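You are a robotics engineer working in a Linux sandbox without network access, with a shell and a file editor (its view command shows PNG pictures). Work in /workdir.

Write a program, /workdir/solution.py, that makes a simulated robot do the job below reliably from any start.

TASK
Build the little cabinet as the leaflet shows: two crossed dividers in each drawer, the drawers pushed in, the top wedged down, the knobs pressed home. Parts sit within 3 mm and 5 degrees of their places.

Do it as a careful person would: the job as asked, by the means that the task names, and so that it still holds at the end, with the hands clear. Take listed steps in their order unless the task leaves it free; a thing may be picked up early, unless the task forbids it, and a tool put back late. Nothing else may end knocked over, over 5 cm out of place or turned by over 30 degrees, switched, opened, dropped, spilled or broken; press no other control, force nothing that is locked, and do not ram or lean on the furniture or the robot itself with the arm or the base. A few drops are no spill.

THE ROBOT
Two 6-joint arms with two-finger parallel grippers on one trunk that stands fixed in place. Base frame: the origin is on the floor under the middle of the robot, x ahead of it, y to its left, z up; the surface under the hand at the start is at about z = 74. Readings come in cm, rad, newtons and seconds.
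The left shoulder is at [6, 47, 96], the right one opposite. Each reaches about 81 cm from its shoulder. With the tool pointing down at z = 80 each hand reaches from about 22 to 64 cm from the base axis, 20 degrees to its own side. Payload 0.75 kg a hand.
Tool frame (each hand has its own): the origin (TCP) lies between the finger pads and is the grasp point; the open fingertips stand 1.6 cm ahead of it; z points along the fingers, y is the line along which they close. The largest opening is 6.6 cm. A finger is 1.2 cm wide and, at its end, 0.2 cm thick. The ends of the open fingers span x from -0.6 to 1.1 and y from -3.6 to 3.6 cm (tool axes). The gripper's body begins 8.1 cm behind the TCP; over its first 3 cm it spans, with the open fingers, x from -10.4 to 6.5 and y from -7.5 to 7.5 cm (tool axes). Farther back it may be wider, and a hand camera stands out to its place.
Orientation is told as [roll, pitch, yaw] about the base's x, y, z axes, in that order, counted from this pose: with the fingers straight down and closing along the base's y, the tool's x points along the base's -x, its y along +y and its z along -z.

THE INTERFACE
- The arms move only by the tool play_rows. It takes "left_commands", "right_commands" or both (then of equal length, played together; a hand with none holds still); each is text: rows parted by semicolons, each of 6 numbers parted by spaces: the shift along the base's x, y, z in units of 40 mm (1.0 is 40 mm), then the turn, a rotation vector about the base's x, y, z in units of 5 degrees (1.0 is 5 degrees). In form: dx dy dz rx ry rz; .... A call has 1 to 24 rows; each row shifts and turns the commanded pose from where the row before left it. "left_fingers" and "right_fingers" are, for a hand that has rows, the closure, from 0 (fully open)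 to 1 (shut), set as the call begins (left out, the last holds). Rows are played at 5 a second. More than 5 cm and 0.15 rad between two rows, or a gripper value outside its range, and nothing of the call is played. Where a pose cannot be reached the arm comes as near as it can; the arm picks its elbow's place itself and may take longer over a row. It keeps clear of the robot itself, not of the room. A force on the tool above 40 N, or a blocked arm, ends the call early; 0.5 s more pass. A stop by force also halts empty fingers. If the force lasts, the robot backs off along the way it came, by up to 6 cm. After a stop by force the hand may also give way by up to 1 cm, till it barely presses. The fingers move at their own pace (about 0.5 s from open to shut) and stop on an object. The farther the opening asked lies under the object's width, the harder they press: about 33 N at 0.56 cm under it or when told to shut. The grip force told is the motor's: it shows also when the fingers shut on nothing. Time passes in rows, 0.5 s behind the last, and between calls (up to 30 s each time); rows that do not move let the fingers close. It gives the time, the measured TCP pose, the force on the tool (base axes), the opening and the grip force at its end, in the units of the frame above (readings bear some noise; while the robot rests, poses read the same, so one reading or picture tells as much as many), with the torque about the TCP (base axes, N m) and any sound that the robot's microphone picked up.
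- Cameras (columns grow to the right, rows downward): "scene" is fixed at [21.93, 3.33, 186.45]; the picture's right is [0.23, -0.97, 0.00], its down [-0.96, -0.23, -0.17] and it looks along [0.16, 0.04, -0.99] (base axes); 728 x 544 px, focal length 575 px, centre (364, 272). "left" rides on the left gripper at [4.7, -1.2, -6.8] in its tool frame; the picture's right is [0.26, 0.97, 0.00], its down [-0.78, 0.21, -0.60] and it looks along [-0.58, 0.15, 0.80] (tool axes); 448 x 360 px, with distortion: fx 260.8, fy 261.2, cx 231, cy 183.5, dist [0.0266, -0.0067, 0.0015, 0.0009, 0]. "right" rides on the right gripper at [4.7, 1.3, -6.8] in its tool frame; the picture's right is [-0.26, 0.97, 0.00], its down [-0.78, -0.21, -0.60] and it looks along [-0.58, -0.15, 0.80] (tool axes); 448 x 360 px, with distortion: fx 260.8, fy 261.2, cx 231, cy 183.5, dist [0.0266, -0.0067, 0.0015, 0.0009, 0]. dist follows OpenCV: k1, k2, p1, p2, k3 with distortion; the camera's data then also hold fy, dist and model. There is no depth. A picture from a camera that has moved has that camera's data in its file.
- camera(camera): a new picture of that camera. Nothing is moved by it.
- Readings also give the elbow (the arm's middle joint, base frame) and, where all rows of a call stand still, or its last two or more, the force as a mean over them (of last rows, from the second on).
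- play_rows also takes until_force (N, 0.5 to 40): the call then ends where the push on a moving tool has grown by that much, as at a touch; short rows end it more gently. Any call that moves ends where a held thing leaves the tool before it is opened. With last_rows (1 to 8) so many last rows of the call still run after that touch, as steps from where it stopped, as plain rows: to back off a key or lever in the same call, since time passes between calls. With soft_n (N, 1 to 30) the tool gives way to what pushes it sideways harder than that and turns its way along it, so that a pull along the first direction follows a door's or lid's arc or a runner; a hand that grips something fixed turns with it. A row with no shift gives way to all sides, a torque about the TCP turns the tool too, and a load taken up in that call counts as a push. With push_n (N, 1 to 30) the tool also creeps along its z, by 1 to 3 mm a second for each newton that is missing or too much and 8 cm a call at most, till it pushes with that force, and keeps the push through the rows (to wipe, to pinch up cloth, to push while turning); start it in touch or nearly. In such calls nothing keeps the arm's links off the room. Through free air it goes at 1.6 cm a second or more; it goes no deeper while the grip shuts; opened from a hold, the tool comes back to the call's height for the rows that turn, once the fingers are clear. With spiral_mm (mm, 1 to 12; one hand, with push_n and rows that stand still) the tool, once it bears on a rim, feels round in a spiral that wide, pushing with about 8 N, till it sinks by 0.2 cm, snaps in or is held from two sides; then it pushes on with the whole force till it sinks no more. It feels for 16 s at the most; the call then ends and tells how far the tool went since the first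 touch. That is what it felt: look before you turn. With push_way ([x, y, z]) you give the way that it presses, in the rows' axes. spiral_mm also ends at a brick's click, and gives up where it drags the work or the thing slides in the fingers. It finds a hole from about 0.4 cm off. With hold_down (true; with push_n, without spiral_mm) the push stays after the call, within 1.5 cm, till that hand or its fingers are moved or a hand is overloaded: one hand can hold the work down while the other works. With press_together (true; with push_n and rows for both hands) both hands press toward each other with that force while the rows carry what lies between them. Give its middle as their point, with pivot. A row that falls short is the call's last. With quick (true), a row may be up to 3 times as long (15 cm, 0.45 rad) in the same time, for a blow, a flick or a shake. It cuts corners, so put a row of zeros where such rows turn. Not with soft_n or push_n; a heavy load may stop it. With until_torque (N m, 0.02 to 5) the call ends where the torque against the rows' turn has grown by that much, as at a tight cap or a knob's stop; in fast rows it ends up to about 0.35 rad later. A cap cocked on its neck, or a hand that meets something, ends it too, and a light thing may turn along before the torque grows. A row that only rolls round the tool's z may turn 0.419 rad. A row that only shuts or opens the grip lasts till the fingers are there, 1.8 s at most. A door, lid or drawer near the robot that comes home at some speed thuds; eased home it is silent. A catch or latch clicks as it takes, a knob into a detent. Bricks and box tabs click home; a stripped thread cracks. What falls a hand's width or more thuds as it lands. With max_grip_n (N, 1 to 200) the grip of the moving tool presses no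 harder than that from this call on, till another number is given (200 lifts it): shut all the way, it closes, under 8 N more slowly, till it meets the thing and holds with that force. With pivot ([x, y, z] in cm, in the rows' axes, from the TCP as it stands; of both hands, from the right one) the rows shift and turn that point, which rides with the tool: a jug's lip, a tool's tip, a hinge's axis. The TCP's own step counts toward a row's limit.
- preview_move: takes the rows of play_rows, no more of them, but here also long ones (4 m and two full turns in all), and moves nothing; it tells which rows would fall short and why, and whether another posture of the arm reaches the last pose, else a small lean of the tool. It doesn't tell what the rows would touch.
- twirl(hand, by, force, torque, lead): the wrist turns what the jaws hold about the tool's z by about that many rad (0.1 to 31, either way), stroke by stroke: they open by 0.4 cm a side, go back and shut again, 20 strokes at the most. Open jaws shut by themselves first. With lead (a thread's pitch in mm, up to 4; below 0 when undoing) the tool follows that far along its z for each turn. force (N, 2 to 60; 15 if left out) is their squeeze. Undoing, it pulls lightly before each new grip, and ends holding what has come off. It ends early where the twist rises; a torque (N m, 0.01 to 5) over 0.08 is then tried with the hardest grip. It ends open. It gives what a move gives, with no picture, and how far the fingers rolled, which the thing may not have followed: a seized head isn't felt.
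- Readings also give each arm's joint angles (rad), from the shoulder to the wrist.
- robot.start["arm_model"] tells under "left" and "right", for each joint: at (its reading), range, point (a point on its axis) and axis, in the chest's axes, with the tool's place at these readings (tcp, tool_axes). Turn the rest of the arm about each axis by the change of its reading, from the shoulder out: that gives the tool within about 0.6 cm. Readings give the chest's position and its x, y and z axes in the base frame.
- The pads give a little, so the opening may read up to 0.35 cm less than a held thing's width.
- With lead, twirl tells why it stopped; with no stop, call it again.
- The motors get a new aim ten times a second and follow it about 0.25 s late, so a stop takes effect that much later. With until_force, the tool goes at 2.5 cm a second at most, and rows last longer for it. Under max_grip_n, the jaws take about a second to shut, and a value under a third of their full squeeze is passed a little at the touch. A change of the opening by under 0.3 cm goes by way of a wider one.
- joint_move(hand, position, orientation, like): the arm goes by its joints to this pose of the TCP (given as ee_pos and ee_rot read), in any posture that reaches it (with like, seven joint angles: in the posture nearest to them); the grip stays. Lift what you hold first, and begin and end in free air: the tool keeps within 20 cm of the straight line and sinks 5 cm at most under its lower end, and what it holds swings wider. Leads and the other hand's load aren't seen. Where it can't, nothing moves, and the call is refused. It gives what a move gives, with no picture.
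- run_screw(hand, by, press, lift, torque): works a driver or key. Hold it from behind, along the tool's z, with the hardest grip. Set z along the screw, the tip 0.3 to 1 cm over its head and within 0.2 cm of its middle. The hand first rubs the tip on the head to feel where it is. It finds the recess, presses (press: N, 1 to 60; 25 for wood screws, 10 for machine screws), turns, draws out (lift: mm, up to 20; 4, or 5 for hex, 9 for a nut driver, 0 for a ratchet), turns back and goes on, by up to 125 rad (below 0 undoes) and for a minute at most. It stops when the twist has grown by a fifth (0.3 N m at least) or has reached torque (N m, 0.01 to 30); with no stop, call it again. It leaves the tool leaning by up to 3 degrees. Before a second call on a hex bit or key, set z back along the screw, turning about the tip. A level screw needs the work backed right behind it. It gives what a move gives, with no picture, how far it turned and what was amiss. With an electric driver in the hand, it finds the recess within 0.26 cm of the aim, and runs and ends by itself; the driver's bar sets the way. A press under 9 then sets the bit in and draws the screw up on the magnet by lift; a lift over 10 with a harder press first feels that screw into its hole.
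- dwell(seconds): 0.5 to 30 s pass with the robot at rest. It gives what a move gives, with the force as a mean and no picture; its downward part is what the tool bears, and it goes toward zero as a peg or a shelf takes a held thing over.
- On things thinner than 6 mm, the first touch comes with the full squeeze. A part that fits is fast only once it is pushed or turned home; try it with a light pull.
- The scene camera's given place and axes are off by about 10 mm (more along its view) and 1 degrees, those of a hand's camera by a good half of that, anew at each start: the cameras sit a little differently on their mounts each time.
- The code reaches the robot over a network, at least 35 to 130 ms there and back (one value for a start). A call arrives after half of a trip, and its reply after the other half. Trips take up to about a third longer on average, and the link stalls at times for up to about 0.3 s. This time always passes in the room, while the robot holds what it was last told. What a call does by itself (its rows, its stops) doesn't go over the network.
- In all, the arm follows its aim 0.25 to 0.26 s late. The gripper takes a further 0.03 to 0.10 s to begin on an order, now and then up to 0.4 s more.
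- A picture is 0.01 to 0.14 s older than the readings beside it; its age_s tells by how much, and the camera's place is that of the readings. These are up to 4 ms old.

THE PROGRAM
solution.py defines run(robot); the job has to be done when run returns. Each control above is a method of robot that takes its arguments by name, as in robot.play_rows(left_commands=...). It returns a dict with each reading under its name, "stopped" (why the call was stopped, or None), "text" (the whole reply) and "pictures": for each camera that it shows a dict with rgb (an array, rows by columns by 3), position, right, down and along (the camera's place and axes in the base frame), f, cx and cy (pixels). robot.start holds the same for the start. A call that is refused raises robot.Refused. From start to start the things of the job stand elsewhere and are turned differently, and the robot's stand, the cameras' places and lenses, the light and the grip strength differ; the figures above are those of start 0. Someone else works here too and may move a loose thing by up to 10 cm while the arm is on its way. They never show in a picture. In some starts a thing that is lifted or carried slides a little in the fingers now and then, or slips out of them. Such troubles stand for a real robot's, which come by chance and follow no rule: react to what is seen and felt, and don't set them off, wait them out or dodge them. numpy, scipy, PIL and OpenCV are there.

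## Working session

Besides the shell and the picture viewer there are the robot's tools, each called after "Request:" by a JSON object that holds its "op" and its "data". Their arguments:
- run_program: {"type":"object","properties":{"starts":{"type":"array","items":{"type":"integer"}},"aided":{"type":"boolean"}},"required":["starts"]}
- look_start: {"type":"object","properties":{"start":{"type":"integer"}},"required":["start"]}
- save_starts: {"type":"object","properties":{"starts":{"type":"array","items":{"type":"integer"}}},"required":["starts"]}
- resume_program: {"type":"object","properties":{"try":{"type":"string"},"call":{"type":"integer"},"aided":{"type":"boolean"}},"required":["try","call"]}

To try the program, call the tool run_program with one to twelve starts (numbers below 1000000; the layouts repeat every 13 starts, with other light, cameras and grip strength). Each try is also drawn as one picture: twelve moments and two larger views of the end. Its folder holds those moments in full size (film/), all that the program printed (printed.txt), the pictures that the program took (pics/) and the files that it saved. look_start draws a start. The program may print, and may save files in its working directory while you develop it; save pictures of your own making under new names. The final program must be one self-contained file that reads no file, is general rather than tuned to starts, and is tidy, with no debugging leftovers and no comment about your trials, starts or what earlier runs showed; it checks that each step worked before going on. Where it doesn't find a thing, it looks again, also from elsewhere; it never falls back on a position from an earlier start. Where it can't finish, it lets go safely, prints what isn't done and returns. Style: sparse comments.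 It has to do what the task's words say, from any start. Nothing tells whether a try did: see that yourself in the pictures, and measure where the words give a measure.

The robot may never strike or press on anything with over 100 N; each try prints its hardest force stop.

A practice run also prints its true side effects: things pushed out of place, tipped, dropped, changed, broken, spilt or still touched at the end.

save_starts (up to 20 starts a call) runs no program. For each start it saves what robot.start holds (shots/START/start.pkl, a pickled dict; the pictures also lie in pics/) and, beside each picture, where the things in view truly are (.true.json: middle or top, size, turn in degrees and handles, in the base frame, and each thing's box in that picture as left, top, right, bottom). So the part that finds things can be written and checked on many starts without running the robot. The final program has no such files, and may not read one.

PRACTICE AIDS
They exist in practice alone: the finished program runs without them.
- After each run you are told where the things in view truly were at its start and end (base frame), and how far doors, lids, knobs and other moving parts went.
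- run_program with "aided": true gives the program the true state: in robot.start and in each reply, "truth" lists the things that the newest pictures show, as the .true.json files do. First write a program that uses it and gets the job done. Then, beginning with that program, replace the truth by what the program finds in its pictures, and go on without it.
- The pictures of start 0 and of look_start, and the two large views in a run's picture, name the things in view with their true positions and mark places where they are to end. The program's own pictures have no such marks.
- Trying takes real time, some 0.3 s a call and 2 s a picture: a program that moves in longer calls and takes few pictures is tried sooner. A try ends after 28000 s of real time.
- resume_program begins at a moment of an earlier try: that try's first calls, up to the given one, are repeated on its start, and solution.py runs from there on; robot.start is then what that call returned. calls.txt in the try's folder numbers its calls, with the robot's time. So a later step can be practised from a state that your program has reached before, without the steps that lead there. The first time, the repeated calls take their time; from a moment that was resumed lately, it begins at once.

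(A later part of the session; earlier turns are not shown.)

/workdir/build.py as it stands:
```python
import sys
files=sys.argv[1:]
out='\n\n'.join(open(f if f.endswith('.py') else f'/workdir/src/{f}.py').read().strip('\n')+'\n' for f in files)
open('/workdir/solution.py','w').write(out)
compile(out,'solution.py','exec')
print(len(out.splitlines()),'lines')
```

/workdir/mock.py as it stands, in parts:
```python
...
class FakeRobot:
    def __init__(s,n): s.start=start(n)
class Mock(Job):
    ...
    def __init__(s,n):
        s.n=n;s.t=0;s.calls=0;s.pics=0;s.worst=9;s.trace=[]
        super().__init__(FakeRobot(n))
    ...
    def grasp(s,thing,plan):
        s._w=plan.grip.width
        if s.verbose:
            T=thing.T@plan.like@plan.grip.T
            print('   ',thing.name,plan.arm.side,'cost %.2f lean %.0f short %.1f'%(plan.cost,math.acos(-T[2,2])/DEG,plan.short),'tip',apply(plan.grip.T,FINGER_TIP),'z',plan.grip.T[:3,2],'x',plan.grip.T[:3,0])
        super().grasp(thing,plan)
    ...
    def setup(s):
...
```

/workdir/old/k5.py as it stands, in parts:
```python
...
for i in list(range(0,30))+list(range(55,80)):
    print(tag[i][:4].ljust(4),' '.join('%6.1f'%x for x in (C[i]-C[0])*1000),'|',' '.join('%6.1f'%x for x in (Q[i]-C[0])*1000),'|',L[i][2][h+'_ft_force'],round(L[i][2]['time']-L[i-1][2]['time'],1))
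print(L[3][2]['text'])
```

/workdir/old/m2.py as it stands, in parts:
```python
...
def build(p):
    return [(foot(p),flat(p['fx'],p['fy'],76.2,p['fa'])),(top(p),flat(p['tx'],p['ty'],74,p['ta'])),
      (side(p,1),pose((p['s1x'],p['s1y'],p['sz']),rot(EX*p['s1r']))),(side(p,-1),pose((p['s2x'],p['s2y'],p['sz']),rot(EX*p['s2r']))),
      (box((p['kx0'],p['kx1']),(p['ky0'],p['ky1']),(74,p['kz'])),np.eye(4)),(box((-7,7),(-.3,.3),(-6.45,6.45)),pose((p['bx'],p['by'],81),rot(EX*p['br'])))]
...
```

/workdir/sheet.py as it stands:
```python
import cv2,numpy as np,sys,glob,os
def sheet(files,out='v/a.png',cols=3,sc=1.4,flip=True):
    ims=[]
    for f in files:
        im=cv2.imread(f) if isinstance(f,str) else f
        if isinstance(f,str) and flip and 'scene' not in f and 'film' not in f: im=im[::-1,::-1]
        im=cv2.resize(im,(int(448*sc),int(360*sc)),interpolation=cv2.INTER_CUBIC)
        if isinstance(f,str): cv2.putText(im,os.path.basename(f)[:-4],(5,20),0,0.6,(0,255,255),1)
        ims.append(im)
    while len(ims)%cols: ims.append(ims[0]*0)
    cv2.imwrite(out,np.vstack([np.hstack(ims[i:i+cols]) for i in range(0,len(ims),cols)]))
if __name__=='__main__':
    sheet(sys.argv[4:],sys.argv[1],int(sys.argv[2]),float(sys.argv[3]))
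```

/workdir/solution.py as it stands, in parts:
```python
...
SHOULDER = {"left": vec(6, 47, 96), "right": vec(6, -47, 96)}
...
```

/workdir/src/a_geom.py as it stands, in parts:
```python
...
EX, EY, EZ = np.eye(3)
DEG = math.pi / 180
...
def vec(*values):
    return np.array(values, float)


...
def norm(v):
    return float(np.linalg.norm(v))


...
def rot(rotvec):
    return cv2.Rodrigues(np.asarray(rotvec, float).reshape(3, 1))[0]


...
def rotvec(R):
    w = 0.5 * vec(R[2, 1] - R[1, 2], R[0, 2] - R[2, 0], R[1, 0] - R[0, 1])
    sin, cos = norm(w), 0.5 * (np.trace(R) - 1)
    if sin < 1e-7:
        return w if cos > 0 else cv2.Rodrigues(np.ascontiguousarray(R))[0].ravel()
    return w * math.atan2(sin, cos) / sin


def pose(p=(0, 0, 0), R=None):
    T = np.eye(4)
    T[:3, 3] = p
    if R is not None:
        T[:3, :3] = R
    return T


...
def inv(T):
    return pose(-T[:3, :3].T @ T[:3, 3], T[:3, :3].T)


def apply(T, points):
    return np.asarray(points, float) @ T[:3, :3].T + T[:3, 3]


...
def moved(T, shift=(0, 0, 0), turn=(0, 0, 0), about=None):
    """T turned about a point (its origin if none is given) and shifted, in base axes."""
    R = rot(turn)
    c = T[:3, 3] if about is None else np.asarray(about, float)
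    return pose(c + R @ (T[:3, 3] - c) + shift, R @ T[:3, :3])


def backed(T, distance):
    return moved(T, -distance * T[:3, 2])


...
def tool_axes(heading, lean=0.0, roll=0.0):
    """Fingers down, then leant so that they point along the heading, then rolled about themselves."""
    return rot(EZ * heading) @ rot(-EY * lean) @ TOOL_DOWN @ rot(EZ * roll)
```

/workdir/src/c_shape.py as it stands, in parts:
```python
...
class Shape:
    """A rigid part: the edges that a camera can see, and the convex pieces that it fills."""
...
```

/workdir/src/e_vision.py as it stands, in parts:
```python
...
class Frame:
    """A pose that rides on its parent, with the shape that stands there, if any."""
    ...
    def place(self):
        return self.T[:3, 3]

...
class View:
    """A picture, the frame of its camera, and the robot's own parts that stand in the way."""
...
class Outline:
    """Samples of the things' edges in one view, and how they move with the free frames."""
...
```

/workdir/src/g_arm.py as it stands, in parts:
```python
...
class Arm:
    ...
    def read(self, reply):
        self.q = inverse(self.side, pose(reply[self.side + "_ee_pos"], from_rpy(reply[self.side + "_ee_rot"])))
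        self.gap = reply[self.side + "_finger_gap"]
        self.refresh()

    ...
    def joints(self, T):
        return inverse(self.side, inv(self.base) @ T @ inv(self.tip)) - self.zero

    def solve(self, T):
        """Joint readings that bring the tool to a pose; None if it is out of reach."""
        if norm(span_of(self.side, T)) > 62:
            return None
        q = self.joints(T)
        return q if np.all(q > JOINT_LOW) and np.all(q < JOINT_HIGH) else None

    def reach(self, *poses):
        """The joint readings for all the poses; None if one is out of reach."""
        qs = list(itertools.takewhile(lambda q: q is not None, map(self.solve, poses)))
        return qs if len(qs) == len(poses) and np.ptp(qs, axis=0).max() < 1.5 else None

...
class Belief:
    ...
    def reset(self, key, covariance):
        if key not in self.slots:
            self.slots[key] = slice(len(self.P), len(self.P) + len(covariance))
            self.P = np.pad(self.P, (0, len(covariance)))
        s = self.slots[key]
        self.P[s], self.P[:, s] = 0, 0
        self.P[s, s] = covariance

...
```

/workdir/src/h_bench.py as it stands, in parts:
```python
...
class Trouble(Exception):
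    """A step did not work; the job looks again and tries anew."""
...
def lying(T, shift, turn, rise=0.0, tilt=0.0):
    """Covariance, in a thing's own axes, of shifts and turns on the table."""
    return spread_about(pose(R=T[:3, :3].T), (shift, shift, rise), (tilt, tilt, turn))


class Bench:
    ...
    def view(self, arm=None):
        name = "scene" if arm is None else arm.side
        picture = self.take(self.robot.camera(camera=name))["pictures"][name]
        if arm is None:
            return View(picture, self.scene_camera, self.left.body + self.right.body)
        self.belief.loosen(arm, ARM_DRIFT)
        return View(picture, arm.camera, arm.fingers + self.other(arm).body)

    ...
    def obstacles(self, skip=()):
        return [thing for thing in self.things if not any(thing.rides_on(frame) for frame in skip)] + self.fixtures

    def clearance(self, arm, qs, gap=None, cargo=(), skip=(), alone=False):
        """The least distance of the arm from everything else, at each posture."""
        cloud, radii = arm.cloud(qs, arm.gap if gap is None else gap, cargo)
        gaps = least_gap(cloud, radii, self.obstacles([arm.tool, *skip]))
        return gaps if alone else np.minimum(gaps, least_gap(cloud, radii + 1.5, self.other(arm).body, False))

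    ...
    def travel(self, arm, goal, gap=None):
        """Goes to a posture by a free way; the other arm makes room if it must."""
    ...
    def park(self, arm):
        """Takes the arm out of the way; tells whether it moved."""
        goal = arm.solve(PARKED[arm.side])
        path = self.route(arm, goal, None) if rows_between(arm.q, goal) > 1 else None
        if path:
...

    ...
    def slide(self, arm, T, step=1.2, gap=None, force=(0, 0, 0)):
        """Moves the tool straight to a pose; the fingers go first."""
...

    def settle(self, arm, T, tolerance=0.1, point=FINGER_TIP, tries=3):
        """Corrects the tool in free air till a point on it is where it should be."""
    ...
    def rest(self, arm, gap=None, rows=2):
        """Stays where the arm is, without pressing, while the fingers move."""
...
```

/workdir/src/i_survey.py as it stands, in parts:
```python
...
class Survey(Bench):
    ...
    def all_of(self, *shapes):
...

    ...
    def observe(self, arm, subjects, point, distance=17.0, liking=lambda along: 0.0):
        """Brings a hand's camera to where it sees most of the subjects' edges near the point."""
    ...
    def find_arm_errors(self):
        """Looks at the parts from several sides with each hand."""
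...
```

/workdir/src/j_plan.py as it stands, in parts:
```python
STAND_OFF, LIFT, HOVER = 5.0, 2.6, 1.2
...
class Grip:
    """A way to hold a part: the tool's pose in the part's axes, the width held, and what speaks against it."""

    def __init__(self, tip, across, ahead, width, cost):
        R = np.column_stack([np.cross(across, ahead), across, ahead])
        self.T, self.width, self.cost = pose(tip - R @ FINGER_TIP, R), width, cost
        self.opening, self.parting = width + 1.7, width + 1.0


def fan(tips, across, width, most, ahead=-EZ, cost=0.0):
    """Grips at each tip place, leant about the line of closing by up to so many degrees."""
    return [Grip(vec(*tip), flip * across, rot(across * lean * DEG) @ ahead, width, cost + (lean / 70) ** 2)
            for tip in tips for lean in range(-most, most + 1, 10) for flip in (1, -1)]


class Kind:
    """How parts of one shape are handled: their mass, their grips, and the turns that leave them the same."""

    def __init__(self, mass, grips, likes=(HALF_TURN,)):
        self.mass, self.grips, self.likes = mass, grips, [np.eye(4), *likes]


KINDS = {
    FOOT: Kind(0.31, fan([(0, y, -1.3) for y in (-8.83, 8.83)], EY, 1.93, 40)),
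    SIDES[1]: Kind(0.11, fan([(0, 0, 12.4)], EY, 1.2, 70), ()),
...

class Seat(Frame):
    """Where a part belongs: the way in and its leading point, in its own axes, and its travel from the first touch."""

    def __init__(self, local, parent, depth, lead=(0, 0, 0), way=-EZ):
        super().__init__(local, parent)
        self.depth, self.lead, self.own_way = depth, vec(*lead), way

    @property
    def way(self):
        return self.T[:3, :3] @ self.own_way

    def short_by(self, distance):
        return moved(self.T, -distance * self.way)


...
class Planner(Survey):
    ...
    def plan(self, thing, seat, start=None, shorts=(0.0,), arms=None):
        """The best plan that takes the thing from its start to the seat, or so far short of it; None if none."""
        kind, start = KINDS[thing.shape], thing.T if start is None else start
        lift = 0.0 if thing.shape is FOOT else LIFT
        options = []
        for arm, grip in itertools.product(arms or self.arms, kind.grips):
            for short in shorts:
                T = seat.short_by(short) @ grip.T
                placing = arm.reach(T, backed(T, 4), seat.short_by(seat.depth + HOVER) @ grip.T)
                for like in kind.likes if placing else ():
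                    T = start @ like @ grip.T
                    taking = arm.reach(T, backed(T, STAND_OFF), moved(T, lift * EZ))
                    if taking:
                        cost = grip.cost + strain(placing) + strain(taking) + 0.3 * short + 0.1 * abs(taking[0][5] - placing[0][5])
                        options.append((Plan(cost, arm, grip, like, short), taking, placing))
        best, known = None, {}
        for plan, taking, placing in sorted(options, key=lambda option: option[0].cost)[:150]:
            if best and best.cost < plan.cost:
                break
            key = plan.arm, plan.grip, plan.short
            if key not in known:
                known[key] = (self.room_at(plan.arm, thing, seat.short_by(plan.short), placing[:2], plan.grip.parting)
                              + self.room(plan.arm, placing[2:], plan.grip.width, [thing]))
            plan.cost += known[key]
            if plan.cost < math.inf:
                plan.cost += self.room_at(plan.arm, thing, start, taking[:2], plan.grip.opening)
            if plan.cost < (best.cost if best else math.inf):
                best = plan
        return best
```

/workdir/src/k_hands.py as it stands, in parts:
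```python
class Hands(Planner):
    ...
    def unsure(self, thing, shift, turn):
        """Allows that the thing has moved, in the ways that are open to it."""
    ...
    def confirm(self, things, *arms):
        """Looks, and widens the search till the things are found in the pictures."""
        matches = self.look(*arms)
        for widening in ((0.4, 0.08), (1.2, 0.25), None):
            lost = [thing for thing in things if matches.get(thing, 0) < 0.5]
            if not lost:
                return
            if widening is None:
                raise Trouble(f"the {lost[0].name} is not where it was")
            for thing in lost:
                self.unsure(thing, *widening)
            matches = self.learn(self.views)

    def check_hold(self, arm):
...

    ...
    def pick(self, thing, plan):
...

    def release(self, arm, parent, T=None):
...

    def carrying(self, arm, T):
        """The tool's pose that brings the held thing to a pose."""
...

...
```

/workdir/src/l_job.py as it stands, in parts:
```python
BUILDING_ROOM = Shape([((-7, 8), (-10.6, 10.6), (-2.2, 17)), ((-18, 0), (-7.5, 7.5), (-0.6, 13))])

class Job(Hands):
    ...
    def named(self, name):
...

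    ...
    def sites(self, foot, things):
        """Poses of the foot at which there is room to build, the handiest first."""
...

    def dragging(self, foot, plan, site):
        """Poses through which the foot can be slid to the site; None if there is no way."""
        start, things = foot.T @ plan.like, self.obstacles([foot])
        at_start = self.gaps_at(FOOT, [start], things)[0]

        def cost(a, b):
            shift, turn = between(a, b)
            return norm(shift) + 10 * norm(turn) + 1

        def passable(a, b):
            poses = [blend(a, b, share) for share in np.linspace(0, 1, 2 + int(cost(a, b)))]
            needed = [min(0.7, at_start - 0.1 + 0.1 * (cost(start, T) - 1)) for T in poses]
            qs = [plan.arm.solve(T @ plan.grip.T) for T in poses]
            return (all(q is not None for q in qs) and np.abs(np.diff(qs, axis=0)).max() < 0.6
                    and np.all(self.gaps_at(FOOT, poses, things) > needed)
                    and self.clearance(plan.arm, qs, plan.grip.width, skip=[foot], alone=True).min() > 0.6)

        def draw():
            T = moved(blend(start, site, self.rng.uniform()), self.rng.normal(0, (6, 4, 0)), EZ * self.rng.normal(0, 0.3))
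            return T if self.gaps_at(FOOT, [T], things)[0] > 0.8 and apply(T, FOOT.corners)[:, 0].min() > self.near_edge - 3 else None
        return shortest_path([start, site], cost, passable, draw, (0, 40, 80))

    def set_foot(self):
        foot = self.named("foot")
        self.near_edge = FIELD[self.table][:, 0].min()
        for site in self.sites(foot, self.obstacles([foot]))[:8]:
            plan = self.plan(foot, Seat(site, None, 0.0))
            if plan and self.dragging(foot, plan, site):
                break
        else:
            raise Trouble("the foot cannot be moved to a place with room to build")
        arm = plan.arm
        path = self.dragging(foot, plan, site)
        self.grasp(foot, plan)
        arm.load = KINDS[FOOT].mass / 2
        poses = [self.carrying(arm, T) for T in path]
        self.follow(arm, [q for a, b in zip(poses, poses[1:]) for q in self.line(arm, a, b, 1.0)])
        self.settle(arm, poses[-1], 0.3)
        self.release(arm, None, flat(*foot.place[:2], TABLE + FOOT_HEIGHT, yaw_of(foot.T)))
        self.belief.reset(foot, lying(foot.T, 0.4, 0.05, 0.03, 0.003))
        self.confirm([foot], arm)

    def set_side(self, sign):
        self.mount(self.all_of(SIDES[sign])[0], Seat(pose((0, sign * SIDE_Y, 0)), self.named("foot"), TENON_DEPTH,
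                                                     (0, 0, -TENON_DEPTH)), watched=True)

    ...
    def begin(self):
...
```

```bash
cd /workdir && python3 - <<'E'
p='/workdir/src/j_plan.py';s=open(p).read()
s=s.replace('''    def __init__(self, tip, across, ahead, width, cost):
        R = np.column_stack([np.cross(across, ahead), across, ahead])
        self.T, self.width, self.cost = pose(tip - R @ FINGER_TIP, R), width, cost
        self.opening, self.parting = width + 1.7, width + 1.0


def fan(tips, across, width, most, ahead=-EZ, cost=0.0):''','''    def __init__(self, tip, across, ahead, width, spare, cost):
        R = np.column_stack([np.cross(across, ahead), across, ahead])
        self.T, self.width, self.cost = pose(tip - R @ FINGER_TIP, R), width, cost
        self.opening, self.parting = width + spare, width + min(spare, 1.0)


def fan(tips, across, width, most, ahead=-EZ, spare=1.6, cost=0.0):''')
s=s.replace("@ ahead, width, cost + (lean","@ ahead, width, spare, cost + (lean")
s=s.replace("EY, 1.93, 40))","EY, 1.93, 40, spare=0.65))")
open(p,'w').write(s)
E
python3 mock.py 0 1 2 2>&1 | cut -c1-200
```

```text
start 0 [('panel rack', [51.0, -14.0], 0), ('foot', [51.0, 8.0], 168), ('top', [33.0, -11.0], -5), ('drawer', [32.0, 27.0], -6), ('drawer', [44.0, 28.0], -1), ('drawer', [56.0, 28.0], -2), ('divider r
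   survey cpu 0.0 sim 0  
    foot left cost 1.32 lean 10 short 0.0 tip [ 0.    8.83 -1.3 ] z [ 0.174  0.    -0.985] x [-0.985  0.    -0.174]
   foot cpu 0.8 sim 13 [48.  8.] 0
  !! sideL no grip brings the left side to its place
total 17.0 7 2
start 1 [('panel rack', [56.0, -18.0], 0), ('foot', [42.0, 2.0], -87), ('top', [39.0, -18.0], -8), ('drawer', [38.0, 21.0], -3), ('drawer', [51.0, 20.0], 7), ('drawer', [63.0, 22.0], 0), ('divider rac
   survey cpu 0.0 sim 0  
  !! foot the foot cannot be moved to a place with room to build
total 4 0 0
start 2 [('panel rack', [51.0, -14.0], 0), ('foot', [45.0, 7.0], 8), ('top', [34.0, -16.0], 3), ('drawer', [32.0, 26.0], 9), ('drawer', [45.0, 26.0], 4), ('drawer', [60.0, 28.0], -1), ('divider rack',
   survey cpu 0.0 sim 0  
    foot left cost 1.24 lean 0 short 0.0 tip [ 0.    8.83 -1.3 ] z [ 0.  0. -1.] x [-1.  0.  0.]
   foot cpu 0.9 sim 13 [42.  7.] 0
  !! sideL no grip brings the left side to its place
total 17.0 7 2
```

```bash
cd /workdir && python3 - <<'E'
p='/workdir/src/j_plan.py';s=open(p).read()
a=s.index('def fan(');b=s.index('class Kind:')
s=s[:a]+'''def fan(middles, across, width, most, beyond=1.0, spare=1.6, cost=0.0, down=-EZ):
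    """Grips whose tips reach beyond each middle, leant about the line of closing by up to so many degrees."""
    return [Grip(middle + beyond * ahead, flip * across, ahead, width, spare, cost + (lean / 70) ** 2)
            for lean in range(-most, most + 1, 10) for ahead in [rot(across * lean * DEG) @ down]
            for middle in middles for flip in (1, -1)]


'''+s[b:]
a=s.index('KINDS = {');b=s.index('class Seat(')
s=s[:a]+'''SIDE_GRIPS = fan([(0, 0, 12.9)], EY, 1.2, 70) + fan([(0, 0, 14.9)], EX, 4.0, 60, cost=0.3)
KINDS = {
    FOOT: Kind(0.31, fan([(0, y, -0.5) for y in (-8.83, 8.83)], EY, 1.93, 40, 0.8, 0.65)),
    SIDES[1]: Kind(0.11, SIDE_GRIPS, ()),
    SIDES[-1]: Kind(0.11, SIDE_GRIPS, ()),
    BACK: Kind(0.065, fan([(0, 0, 11.6)], EX, 0.6, 60) + fan([(0, y, 11.6) for y in (-2, 2)], EX, 0.6, 60, cost=0.5)),
    TOP: Kind(0.19, fan([(0, 0, 3.3)], EX, 1.6, 50, 1.2)),
    DRAWER: Kind(0.17, fan([(-4.05, y, 2.6) for y in (-1.9, 1.9)], EX, 1.6, 50), ()),
    LONG_DIVIDER: Kind(0.012, fan([(0, y, 2.4) for y in (-1.5, 1.5)], EX, 0.6, 50)),
    SHORT_DIVIDER: Kind(0.008, fan([(0, y, 2.4) for y in (-1.8, 1.8)], EX, 0.6, 50)),
}


'''+s[b:]
s=s.replace("        lift = 0.0 if thing.shape is FOOT else LIFT\n","").replace("moved(T, lift * EZ)","moved(T, LIFT * EZ)")
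open(p,'w').write(s)
p='/workdir/src/l_job.py';s=open(p).read()
a=s.index('    def dragging(');b=s.index('    def set_side(')
s=s[:a]+'''    def set_foot(self):
        foot = self.named("foot")
        for site in self.sites(foot, self.obstacles([foot]))[:12]:
            plan = self.plan(foot, Seat(site, None, 0.0))
            if plan:
                return self.shift(foot, Seat(site, None, 0.0), plan)
        raise Trouble("the foot cannot be moved to a place with room to build")

'''+s[b:]
s=s.replace("(-10.6, 10.6)","(-10.1, 10.1)")
open(p,'w').write(s)
p='/workdir/src/k_hands.py';s=open(p).read()
s+='''
    def shift(self, thing, seat, plan):
        """Takes a part to another place on the table."""
        arm = plan.arm
        self.pick(thing, plan)
        self.unsure(thing, 0.1, 0.05)
        self.confirm([thing], arm)
        self.travel(arm, arm.solve(self.carrying(arm, seat.short_by(HOVER))))
        self.check_hold(arm)
        self.confirm([thing], arm)
        self.slide(arm, self.carrying(arm, seat.short_by(0.4)), 0.5)
        self.settle(arm, self.carrying(arm, seat.short_by(0.4)), 0.2)
        self.slide(arm, self.carrying(arm, seat.short_by(-0.2)), 0.25)
        self.release(arm, None, moved(seat.T, (thing.place - seat.place) * (1, 1, 0)))
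        self.belief.reset(thing, lying(thing.T, 0.3, 0.05, 0.02, 0.002))
        self.confirm([thing], arm)
'''
open(p,'w').write(s)
E
python3 mock.py 0 1 2 2>&1 | cut -c1-200
```

```text
start 0 [('panel rack', [51.0, -14.0], 0), ('foot', [51.0, 8.0], 168), ('top', [33.0, -11.0], -5), ('drawer', [32.0, 27.0], -6), ('drawer', [44.0, 28.0], -1), ('drawer', [56.0, 28.0], -2), ('divider r
   survey cpu 0.0 sim 0  
    foot left cost 1.34 lean 10 short 0.0 tip [ 0.139  8.83  -1.288] z [ 0.174  0.    -0.985] x [-0.985  0.    -0.174]
   foot cpu 0.7 sim 17 [48.  5.] 0
    left side left cost 1.95 lean 60 short 0.0 tip [ 0.    -0.866 14.4  ] z [ 0.    -0.866 -0.5  ] x [ 0.    -0.5    0.866]
   sideL cpu 0.2 sim 25  
    right side right cost 0.63 lean 30 short 0.0 tip [ 0.5    0.    12.034] z [ 0.5    0.    -0.866] x [ 0.866 -0.     0.5  ]
   sideR cpu 0.3 sim 22  
  !! back no grip brings the back to its place
total 67.2 33 11
start 1 [('panel rack', [56.0, -18.0], 0), ('foot', [42.0, 2.0], -87), ('top', [39.0, -18.0], -8), ('drawer', [38.0, 21.0], -3), ('drawer', [51.0, 20.0], 7), ('drawer', [63.0, 22.0], 0), ('divider rac
   survey cpu 0.0 sim 0  
    foot left cost 1.67 lean 0 short 0.0 tip [ 0.    8.83 -1.3 ] z [ 0.  0. -1.] x [-1.  0.  0.]
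   foot cpu 1.1 sim 25 [44.  2.] -10
    left side right cost 1.54 lean 40 short 0.0 tip [ 0.     0.643 14.134] z [ 0.     0.643 -0.766] x [-0.     0.766  0.643]
  !! sideL the right arm finds no free way
total 39.400000000000006 14 5
start 2 [('panel rack', [51.0, -14.0], 0), ('foot', [45.0, 7.0], 8), ('top', [34.0, -16.0], 3), ('drawer', [32.0, 26.0], 9), ('drawer', [45.0, 26.0], 4), ('drawer', [60.0, 28.0], -1), ('divider rack',
   survey cpu 0.0 sim 0  
    foot left cost 1.22 lean 0 short 0.0 tip [ 0.    8.83 -1.3 ] z [ 0.  0. -1.] x [-1.  0.  0.]
   foot cpu 0.6 sim 17 [42.  6.] 0
    left side left cost 1.96 lean 60 short 0.0 tip [ 0.    -0.866 14.4  ] z [ 0.    -0.866 -0.5  ] x [ 0.    -0.5    0.866]
   sideL cpu 0.2 sim 26  
    right side right cost 0.53 lean 20 short 0.0 tip [ 0.342  0.    11.96 ] z [ 0.342  0.    -0.94 ] x [ 0.94  -0.     0.342]
   sideR cpu 0.3 sim 23  
  !! back no grip brings the back to its place
total 69.4 33 11
```

```bash
cd /workdir && cat > t9.py <<'E'
exec(open('mock.py').read().split("if __name__")[0])
m=Mock(2);m.setup();foot=m.named('foot');m.set_foot();m.set_side(1);m.set_side(-1)
b=m.named('back');seat=Seat(pose((GROOVE_X, 0, 0)), foot, SIDE_HEIGHT)
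for arm in m.arms:
  for g in KINDS[BACK].grips:
    T=seat.T@g.T
    qs=arm.reach(T,backed(T,4),seat.short_by(seat.depth+1.2)@g.T)
    tk=[arm.reach(b.T@l@g.T,backed(b.T@l@g.T,5)) for l in KINDS[BACK].likes]
    if arm.solve(T) is not None and any(tk): print(arm.side,apply(g.T,FINGER_TIP),g.T[:3,2],g.T[:3,0],arm.joints(T),arm.joints(seat.short_by(14.2)@g.T)[2],qs and m.clearance(arm,qs,g.parting,alone=True))
E
python3 t9.py
```

```text
    foot left cost 1.22 lean 0 short 0.0 tip [ 0.    8.83 -1.3 ] z [ 0.  0. -1.] x [-1.  0.  0.]
    left side left cost 1.96 lean 60 short 0.0 tip [ 0.    -0.866 14.4  ] z [ 0.    -0.866 -0.5  ] x [ 0.    -0.5    0.866]
    right side right cost 0.53 lean 20 short 0.0 tip [ 0.342  0.    11.96 ] z [ 0.342  0.    -0.94 ] x [ 0.94  -0.     0.342]
right [ 0.     0.5   10.734] [ 0.     0.5   -0.866] [-0.     0.866  0.5  ] [0.807 1.035 0.564 0.384 1.175 2.294] 0.19595283698821372 None
right [ 0.     0.643 10.834] [ 0.     0.643 -0.766] [-0.     0.766  0.643] [0.772 0.917 0.864 0.613 0.929 2.076] 0.19595283698821372 None
right [ 0.     0.643 10.834] [ 0.     0.643 -0.766] [ 0.    -0.766 -0.643] [ 0.778  0.933  0.819  0.598  0.95  -1.038] 0.19595283698821372 None
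right [ 0.     0.766 10.957] [ 0.     0.766 -0.643] [-0.     0.643  0.766] [0.739 0.873 1.04  0.918 0.793 1.785] 0.7563021490859567 [-0.551 -0.581  3.   ]
right [ 0.     0.766 10.957] [ 0.     0.766 -0.643] [ 0.    -0.643 -0.766] [ 0.745  0.878  1.011  0.898  0.803 -1.325] 0.6980690787893026 [-0.772 -0.586  3.   ]
right [ 0.     0.866 11.1  ] [ 0.     0.866 -0.5  ] [-0.     0.5    0.866] [0.712 0.869 1.153 1.27  0.757 1.448] 0.973647998906457 [-0.922 -0.436  3.   ]
right [ 0.     0.866 11.1  ] [ 0.     0.866 -0.5  ] [ 0.    -0.5   -0.866] [ 0.717  0.867  1.135  1.251  0.759 -1.663] 0.9385521651313651 [-0.932 -0.412  3.   ]
right [ 0.    -1.5   10.734] [ 0.     0.5   -0.866] [-0.     0.866  0.5  ] [0.783 0.932 0.765 0.41  1.094 2.228] 0.19595283698821372 None
right [ 0.    -1.5   10.734] [ 0.     0.5   -0.866] [ 0.    -0.866 -0.5  ] [ 0.79   0.957  0.705  0.401  1.123 -0.891] 0.19595283698821372 None
right [ 0.    -1.357 10.834] [ 0.     0.643 -0.766] [-0.     0.766  0.643] [0.746 0.852 0.99  0.65  0.895 2.005] 0.5913870808450391 [-0.677 -0.004  3.   ]
right [ 0.    -1.357 10.834] [ 0.     0.643 -0.766] [ 0.    -0.766 -0.643] [ 0.753  0.863  0.953  0.635  0.912 -1.11 ] 0.4951394055361171 None
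right [ 0.     2.643 10.834] [ 0.     0.643 -0.766] [-0.     0.766  0.643] [0.796 0.999 0.704 0.572 0.98  2.154] 0.19595283698821372 None
right [ 0.     2.643 10.834] [ 0.     0.643 -0.766] [ 0.    -0.766 -0.643] [ 0.803  1.023  0.643  0.556  1.009 -0.957] 0.19595283698821372 None
right [ 0.    -1.234 10.957] [ 0.     0.766 -0.643] [-0.     0.643  0.766] [0.712 0.821 1.141 0.962 0.785 1.708] 0.8904712569979232 [-0.494  0.077  3.   ]
right [ 0.    -1.234 10.957] [ 0.     0.766 -0.643] [ 0.    -0.643 -0.766] [ 0.718  0.824  1.115  0.944  0.793 -1.403] 0.8446397728122195 [-0.797  0.077  3.   ]
right [ 0.     2.766 10.957] [ 0.     0.766 -0.643] [-0.     0.643  0.766] [0.765 0.933 0.922 0.868 0.81  1.869] 0.5719650515224282 [-0.487 -0.585  3.   ]
right [ 0.     2.766 10.957] [ 0.     0.766 -0.643] [ 0.    -0.643 -0.766] [ 0.771  0.941  0.888  0.847  0.823 -1.24 ] 0.47754699401192857 None
right [ 0.    -1.134 11.1  ] [ 0.     0.866 -0.5  ] [-0.     0.5    0.866] [0.683 0.825 1.241 1.309 0.769 1.377] 1.074626570513938 [-0.599  0.064  3.   ]
right [ 0.    -1.134 11.1  ] [ 0.     0.866 -0.5  ] [ 0.    -0.5   -0.866] [ 0.688  0.822  1.225  1.291  0.77  -1.736] 1.0438111046988257 [-0.592 -0.039  3.   ]
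right [ 0.     2.866 11.1  ] [ 0.     0.866 -0.5  ] [-0.     0.5    0.866] [0.739 0.92  1.053 1.223 0.749 1.529] 0.8538957601834734 [-0.757 -0.829  3.   ]
right [ 0.     2.866 11.1  ] [ 0.     0.866 -0.5  ] [ 0.    -0.5   -0.866] [ 0.744  0.919  1.032  1.202  0.752 -1.581] 0.8119539142244004 [-0.97  -0.358  3.   ]
```

```bash
cd /workdir && ls runs/004_start4/film runs/005_start4/film runs/005_start4; python3 -c "
import cv2
print(cv2.imread('runs/004_start4/film.png').shape)"; python3 sheet.py v/a.png 4 1.0 runs/005_start4/pics/1{27_left,28_right,30_left,31_right,33_left,34_right,36_left,37_right,40_left,41_right,43_left,44_right}.png
```

```text
runs/004_start4/film:
00_0s.png
01_6s.png
02_11s.png
03_11s.png
04_16s.png
05_22s.png
06_25s.png
07_32s.png
08_38s.png
09_38s.png
10_43s.png
11_47s.png

runs/005_start4:
calls.txt
film
film.png
log.pkl
pics
printed.txt
solution.py

runs/005_start4/film:
00_0s.png
01_5s.png
02_16s.png
03_22s.png
04_28s.png
05_33s.png
06_44s.png
07_50s.png
08_56s.png
09_61s.png
10_72s.png
11_74s.png
(1000, 1280, 3)
```

View /workdir/runs/004_start4/film.png

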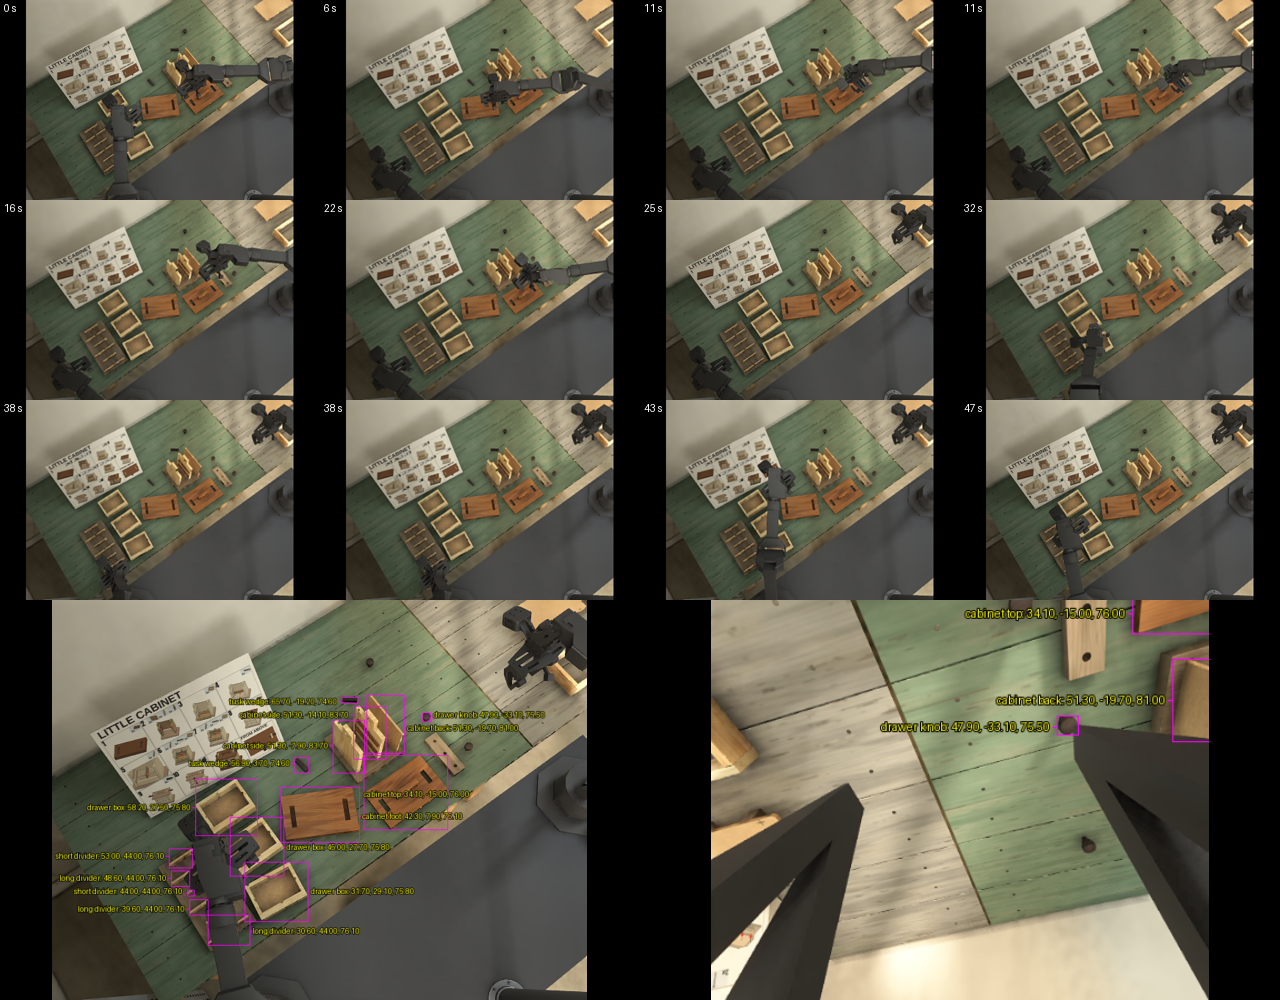

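```bash
cd /workdir && cat > x_dev.py <<'E'
import pickle, os, sys, time, traceback, io
np.set_printoptions(precision=2, suppress=True, linewidth=200)
_G = globals()
def _names():
    N = {}
    for k, v in list(_G.items()):
        if isinstance(v, Shape) or (isinstance(v, type) and v.__module__ == Shape.__module__): N.setdefault(id(v), k)
    for k in ('SIDES', 'FINGERS'):
        for s in (1, -1): N[id(_G[k][s])] = f'{k}[{s}]'
    return N
def save_state(obj, f, robot=None):
    N = _names()
    class P(pickle.Pickler):
        def persistent_id(self, o):
            if o is robot and o is not None: return 'ROBOT'
            return N.get(id(o))
    with open(f, 'wb') as h: P(h, 4).dump(obj)
def load_state(f, robot=None):
    class U(pickle.Unpickler):
        def persistent_load(self, k): return robot if k == 'ROBOT' else eval(k, _G)
    return U(open(f, 'rb')).load()
def _vget(self):
    d = dict(self.__dict__); d.pop('image'); d['_maps'] = {}; return d
def _vset(self, d):
    self.__dict__.update(d)
    self.image = cv2.GaussianBlur(self.rgb.astype(np.float32), (0, 0), 0.7)
    self.image *= 110 / max(50.0, float(np.percentile(self.image, 65)))
View.__getstate__, View.__setstate__ = _vget, _vset
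def overlay(v, things, sc=1.4, step=4):
    im = cv2.resize(np.ascontiguousarray(v.rgb[:, :, ::-1]), None, fx=sc, fy=sc, interpolation=cv2.INTER_CUBIC)
    o = Outline(v, things, things, (), step)
    for p in (o.pixels + 0.5) * sc - 0.5: cv2.circle(im, (int(p[0] * 16), int(p[1] * 16)), 9, (255, 0, 0), -1, cv2.LINE_AA, 4)
    return im[::-1, ::-1].copy() if v.size[0] < 500 else im
def log(*a):
    with open('log.txt', 'a') as f: print(*a, file=f)
def start_number():
    try: return int(os.getcwd().split('start')[-1].split('/')[0].split('_')[0])
    except Exception: return None
class Dev(Job):
    n = 0; calls = 0; t = 0.0; last = {}
    def take(self, reply):
        self.calls += 1; self.t = reply['time']; self.last = {k: v for k, v in reply.items() if k not in ('pictures', 'arm_model')}
        txt = reply.get('text', '')
        if reply.get('stopped') or any(w in txt.lower() for w in ('sound', 'click', 'thud', 'heard')):
            log('   !!', self.calls - 1, reply.get('stopped'), [l for l in txt.splitlines() if not l.startswith(('left_', 'right_', 'chest', 'time'))])
        return super().take(reply)
    def say(self, *a): log('%5.0f c%-4d' % (self.t, self.calls - 1), *a)
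    def learn(self, views, near=False):
        self.n += 1; t = time.process_time()
        keep = getattr(self, 'views', None); self.views = views
        save_state(self, f'k{self.n:03d}.pkl', self.robot)
        before = {x: x.T for x in self.things}
        m = super().learn(views, near)
        for k, v in enumerate(views):
            im = overlay(v, self.things); cv2.putText(im, f'{self.n} t={self.t:.0f}', (5, 18), 0, 0.5, (0, 255, 255), 1)
            cv2.imwrite(f'o{self.n:03d}{"abc"[k]}.jpg', im)
        who = ''.join('L' if v.frame is self.left.camera else 'R' if v.frame is self.right.camera else 'S' for v in views)
        self.say(f' look {self.n}{who} {time.process_time() - t:.1f}s', ' '.join('%s %.2f(%.1f)' % (x.name.replace(' ', '_')[:8], s, 10 * np.linalg.norm(
            apply(x.T, x.shape.corners) - apply(before[x], x.shape.corners), axis=1).max()) for x, s in m.items()))
        return m
    def force(self, arm): return np.array(self.last[arm.side + '_ft_force'])
    def lag(self, arm, seat):
        s, b = super().lag(arm, seat)
        self.say('   lag %.2f (depth %.2f)' % (s, seat.depth), 'beside mm', 10 * b, 'turn deg', rotvec((inv(seat.T) @ arm.held.T)[:3, :3]) / DEG, 'F', self.force(arm), 'gap', arm.gap)
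        return s, b
    def grasp(self, thing, plan):
        T = thing.T @ plan.like @ plan.grip.T
        self.say('GRASP', thing.name, plan.arm.side, 'cost %.2f lean %.0f short %.1f' % (plan.cost, math.acos(min(1, -T[2, 2])) / DEG, plan.short), 'tip', apply(plan.grip.T, FINGER_TIP), 'z', plan.grip.T[:3, 2], 'x', plan.grip.T[:3, 0])
        super().grasp(thing, plan)
        self.say('  closed gap', plan.arm.gap, 'grip', self.last[plan.arm.side + '_gripper_force'])
    def confirm(self, things, *arms):
        super().confirm(things, *arms)
        for arm in self.arms:
            if arm.held in things:
                D = arm.held.local @ arm.grip.T @ pose(FINGER_TIP)
                self.say('   in hand mm', 10 * (D[:3, 3] - FINGER_TIP), 'deg', rotvec(D[:3, :3]) / DEG, 'gap', arm.gap)
    def step(self, name, f, *a):
        t = self.t; self.say('=====', name)
        try:
            r = f(*a); print(name, 'ok %.0fs' % (self.t - t), end='; '); self.checkpoint(name); return True
        except Trouble as e:
            print(name, 'TROUBLE', e, end='; '); self.say('TROUBLE', e); return False
        except Exception:
            print(name, 'CRASH', traceback.format_exc()[-600:]); log(traceback.format_exc()); return False
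    def checkpoint(self, name):
        save_state(self, f'cp_{self.calls - 1:04d}_{name.replace(" ", "_")}.pkl', self.robot)
    def snap(self, arm, tag):
        v = self.view(arm); self.views = [v]; save_state(self, f's_{tag}.pkl', self.robot)
        cv2.imwrite(f's_{tag}.jpg', overlay(v, self.things))
E
cat > x1.py <<'E'
def run(robot):
    j = Dev(robot); print(os.getcwd(), os.path.exists('/workdir/dev.py'))
    if not j.step('begin', j.begin): return
    log(j.spots)
    if not j.step('survey', j.find_arm_errors): return
    for a in j.arms: log(a.side, a.zero / DEG)
    D = sorted(j.all_of(DRAWER), key=lambda d: d.place[0])
    foot = j.named('foot')
    kind = 'A' if abs(foot.place[0] - 45) < 1.6 and abs(foot.place[1] - 7) < 2 else 'C' if foot.place[0] > 48 else 'B'
    log('kind', kind, foot.place)
    if kind == 'A':
        j.step('foot', j.set_foot) and j.step('sideL', j.set_side, 1) and j.step('sideR', j.set_side, -1)
        for k, h in enumerate((-25, 0, 25)):
            w = rot(EZ * h * DEG) @ rot(EY * 20 * DEG) @ EX
            if j.observe(j.left if h <= 0 else j.right, [foot], foot.place + 6 * EZ, 17, lambda a: 15 * a @ w): j.snap(j.left if h <= 0 else j.right, f'carcass{k}')
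    if kind == 'B':
        for d in D[:2]:
            for sh in (LONG_DIVIDER, SHORT_DIVIDER):
                if not j.step('div', j.set_divider, d, sh): return
    if kind == 'C':
        arm = j.right
        for k, (xy, yaw) in enumerate(j.spots[:5]):
            if xy[1] > 5: continue
            p = vec(*xy, TABLE + 1)
            h0 = math.atan2(*(p - SHOULDER['right'])[1::-1])
            for i, (h, dip) in enumerate(((0, 60), (-1, 25), (1, 25))):
                w = rot(EZ * (h0 + h)) @ rot(EY * dip * DEG) @ EX
                probe = Frame(pose(p), None, KNOB)
                if j.observe(arm, [probe], p, 13, lambda a: 15 * a @ w):
                    j.look(arm); j.snap(arm, f'small{k}_{i}')
        j.park(arm)
        j.travel(j.right, j.right.solve(pose((36, -2, 98), tool_axes(1.2, 0.3))))
        for i, (h, dip, gap) in enumerate(((-90, 10, 6.6), (-90, 10, 0), (-30, 10, 0), (-30, 10, 6.6), (-140, 15, 1.2))):
            j.rest(j.right, gap, 3)
            w = rot(EZ * h * DEG) @ rot(EY * dip * DEG) @ EX
            probe = Frame(j.right.tool.T, None, PALM)
            if j.observe(j.left, [probe], apply(j.right.tool.T, (0, 0, -8)), 26, lambda a: 15 * a @ w): j.snap(j.left, f'hand{i}')
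        j.park(j.left)
        top = j.named('top'); seat = Seat(top.T.copy(), None, 0.0)
        j.step('top', lambda: j.shift(top, seat, j.plan(top, seat)))
        j.park(j.right)
        seat = Seat(D[0].T.copy(), None, 0.0)
        j.step('drawer', lambda: j.shift(D[0], seat, j.plan(D[0], seat)))
E
cat > mk.sh <<'E'
#!/bin/bash
cd /workdir; python3 build.py $(cd src; ls *.py | sed 's/.py//') "$@"
E
chmod +x mk.sh; ./mk.sh x_dev.py x1.py
cat > t9.py <<'E'
exec(open('mock.py').read().split("if __name__")[0])
for n in (0,2,4):
    m=Mock(n);m.setup();t=time.time()
    def look(*a):
        arm=a[0];print('  ',arm.side,arm.camera.place,arm.camera.T[:3,2],arm.q);return {t:1.0 for t in m.things}
    m.look=look
    m.find_arm_errors();print(m.t,time.time()-t)
# offline test of begin on a saved clear scene picture
exec(open('x_dev.py').read())
os.chdir('/tmp')
for n in (2,4,10):
    L,pic=pickle.load(open(f'/workdir/runs/006_start{n}/log.pkl','rb'))
    class R:
        start=start(n)
        def joint_move(s,hand,position,orientation):
            s.r=dict(getattr(s,'r',s.start));s.r[hand+'_ee_pos']=position;s.r[hand+'_ee_rot']=orientation;return s.r
        def camera(s,camera): return dict(s.r,pictures={'scene':pic})
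    j=Dev(R());t=time.time();j.begin();print(time.time()-t,j.spots,[(x.name,x.place) for x in j.things if x.parent is None])
j2=load_state('/tmp/k001.pkl');print(j2.things[0].shape is DRAWER)
print(open('log.txt').read())
E
python3 t9.py
```

```text
1809 lines
   right [ 17.449 -15.315  96.666] [ 0.576  0.156 -0.802] [1.115 0.161 1.928 0.    1.052 0.591]
   right [ 41.408  -2.601 100.241] [ 0.355  0.382 -0.853] [ 1.037  0.534  1.662 -1.864  0.488 -1.016]
   right [35.64  -4.995 94.901] [ 0.712 -0.387 -0.586] [ 0.958  0.797  0.919 -0.347  1.593  0.98 ]
   right [ 36.361 -14.234  96.515] [-0.153  0.142 -0.978] [0.607 0.269 2.062 1.16  0.672 1.275]
   right [ 42.044 -22.81   99.654] [ 0.421  0.423 -0.802] [ 0.611  0.478  1.333  0.     1.331 -0.436]
   left [28.951 32.321 96.666] [ 0.576 -0.156 -0.802] [-0.524  0.022  2.114  0.     1.006 -0.   ]
   left [46.881 23.276 98.866] [ 0.153 -0.577 -0.802] [-0.594  0.579  1.188  0.     1.375  0.976]
   left [32.507 34.748 92.654] [ 0.423  0.421 -0.802] [-0.286  0.087  2.195  0.     0.859 -0.809]
   left [35.756 29.834 96.515] [-0.153 -0.142 -0.978] [-0.161  0.106  2.315 -1.052  0.91  -0.971]
   left [48.682 36.589 93.775] [ 0.355 -0.381 -0.853] [-0.149  0.386  2.288 -2.616  0.728 -0.251]
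51.00000000000001 1.3700439929962158
   right [ 18.649 -20.115  96.666] [ 0.576  0.156 -0.802] [1.018 0.056 2.07  0.    1.015 0.495]
   right [40.975 -8.675 98.866] [ 0.153  0.577 -0.802] [ 0.872  0.837  0.723  0.     1.582 -0.699]
   right [35.64  -4.995 94.901] [ 0.712 -0.387 -0.586] [ 0.958  0.797  0.919 -0.347  1.593  0.98 ]
   right [ 37.561 -19.034  96.515] [-0.153  0.142 -0.978] [0.471 0.234 2.119 1.135 0.752 1.183]
   right [ 42.044 -22.81   99.654] [ 0.421  0.423 -0.802] [ 0.611  0.478  1.333  0.     1.331 -0.436]
   left [29.251 30.121 96.666] [ 0.576 -0.156 -0.802] [-0.576  0.063  2.061  0.     1.017 -0.053]
   left [40.981 22.476 98.866] [ 0.153 -0.577 -0.802] [-0.68   0.429  1.44   0.     1.273  0.891]
   left [32.507 34.748 92.654] [ 0.423  0.421 -0.802] [-0.286  0.087  2.195  0.     0.859 -0.809]
   left [35.156 29.434 96.515] [-0.153 -0.142 -0.978] [-0.178  0.093  2.334 -1.065  0.897 -0.971]
   left [52.682 35.989 93.775] [ 0.355 -0.381 -0.853] [-0.149  0.458  2.13  -2.561  0.654 -0.322]
45.800000000000004 1.330118179321289
   right [ 18.549 -19.215  96.666] [ 0.576  0.156 -0.802] [1.035 0.077 2.043 0.    1.022 0.511]
   right [ 34.845 -10.289  95.709] [ 0.276  0.674 -0.686] [ 0.801  0.583  1.307  0.402  1.172 -0.389]
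   right [35.64  -4.995 94.901] [ 0.712 -0.387 -0.586] [ 0.958  0.797  0.919 -0.347  1.593  0.98 ]
   right [ 37.461 -18.134  96.515] [-0.153  0.142 -0.978] [0.495 0.242 2.106 1.139 0.738 1.201]
   right [ 42.044 -22.81   99.654] [ 0.421  0.423 -0.802] [ 0.611  0.478  1.333  0.     1.331 -0.436]
   left [29.451 31.921 96.666] [ 0.576 -0.156 -0.802] [-0.527  0.041  2.09   0.     1.011 -0.003]
   left [38.181 23.476 98.866] [ 0.153 -0.577 -0.802] [-0.702  0.339  1.583  0.     1.22   0.869]
   left [32.507 34.748 92.654] [ 0.423  0.421 -0.802] [-0.286  0.087  2.195  0.     0.859 -0.809]
   left [35.056 32.234 96.515] [-0.153 -0.142 -0.978] [-0.08   0.081  2.351 -1.019  0.95  -0.925]
   left [50.382 35.889 93.775] [ 0.355 -0.381 -0.853] [-0.163  0.417  2.219 -2.612  0.692 -0.271]
45.0 1.0047228336334229
2.566101551055908 [(array([63.5 , 10.25]), np.float64(2.0943951023931953)), (array([ 63.5, -24.5]), np.float64(0.2617993877991494)), (array([ 45.75, -23.75]), None), (array([ 60.5, -33.5]), None), (array([ 53. , -42.5]), None), (array([43.75, 65.5 ]), np.float64(0.0))] [('drawer', array([32.94, 25.78, 74.  ])), ('drawer', array([45.97, 25.43, 74.  ])), ('drawer', array([61.67, 27.2 , 74.  ])), ('top', array([ 35.53, -16.47,  74.  ])), ('foot', array([46.32,  6.45, 76.2 ])), ('panel rack', array([ 52.6 , -13.97,  74.  ])), ('divider rack', array([42.86, 43.58, 74.  ])), ('block', array([ 37.65, -31.02,  74.  ]))]
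2.3677401542663574 [(array([ 49.25, -33.5 ]), None), (array([ 72.75, -30.75]), None), (array([ 66.25, -18.75]), np.float64(1.0471975511965976)), (array([ 35.25, -37.5 ]), None), (array([57.5,  4. ]), np.float64(0.0)), (array([54.5, 64. ]), None), (array([42.5, 55. ]), None), (array([43.25, 57.5 ]), np.float64(1.5707963267948966)), (array([53.5, 62. ]), None)] [('drawer', array([45.28, 27.68, 74.  ])), ('drawer', array([58.51, 27.67, 74.  ])), ('drawer', array([31.95, 28.99, 74.  ])), ('top', array([ 34.87, -15.19,  74.  ])), ('foot', array([42.82,  7.86, 76.2 ])), ('panel rack', array([ 52.1 , -13.47,  74.  ])), ('divider rack', array([41.88, 44.01, 74.  ])), ('block', array([ 36.73, -30.64,  74.  ]))]
2.389594793319702 [(array([ 39.25, -42.  ]), None), (array([ 33., -39.]), None), (array([ 64.5, -17. ]), None), (array([ 49.75, -29.5 ]), np.float64(1.832595714594046)), (array([ 28.  , -31.75]), np.float64(2.0943951023931953))] [('drawer', array([32.04, 29.99, 74.  ])), ('drawer', array([45.94, 29.57, 74.  ])), ('drawer', array([60.28, 27.76, 74.  ])), ('top', array([34.31, -9.28, 74.  ])), ('foot', array([49.45,  6.45, 76.2 ])), ('panel rack', array([ 51.21, -11.91,  74.  ])), ('divider rack', array([41.09, 45.58, 74.  ])), ('block', array([ 35.84, -29.08,  74.  ]))]
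True
    0 c3     look 1S 0.3s drawer 0.90(6.2) drawer 0.89(5.6) drawer 0.89(5.3) top 0.91(5.7) foot 0.92(5.4) panel_ra 0.87(4.8) left_sid 0.94(4.7) right_si 0.80(4.7) back 0.56(5.2) divider_ 0.83(6.7) long_div 0.94(6.7) short_di 0.97(6.6) long_div 0.93(6.6) short_di 0.99(6.5) long_div 0.93(6.4) short_di 0.95(6.3) block 0.75(5.5)
    0 c3     look 1S 0.3s drawer 0.92(1.2) drawer 0.91(1.2) drawer 0.84(1.1) top 0.86(1.3) foot 0.94(1.2) panel_ra 0.85(1.3) left_sid 0.88(1.5) right_si 0.81(1.8) back 0.59(1.3) divider_ 0.92(1.1) long_div 0.92(1.1) short_di 0.94(1.1) long_div 0.95(1.1) short_di 0.90(1.1) long_div 0.93(1.1) short_di 0.95(1.1) block 0.81(1.1)
    0 c3     look 1S 0.3s drawer 0.89(5.2) drawer 0.84(5.5) drawer 0.85(6.0) top 0.92(7.0) foot 0.92(6.9) panel_ra 0.92(7.3) left_sid 0.85(7.2) right_si 0.76(7.6) back 0.44(7.2) divider_ 0.88(5.0) long_div 0.91(4.9) short_di 0.92(4.8) long_div 0.89(4.7) short_di 0.94(4.6) long_div 0.92(4.5) short_di 0.95(4.3) block 0.90(8.3)
```

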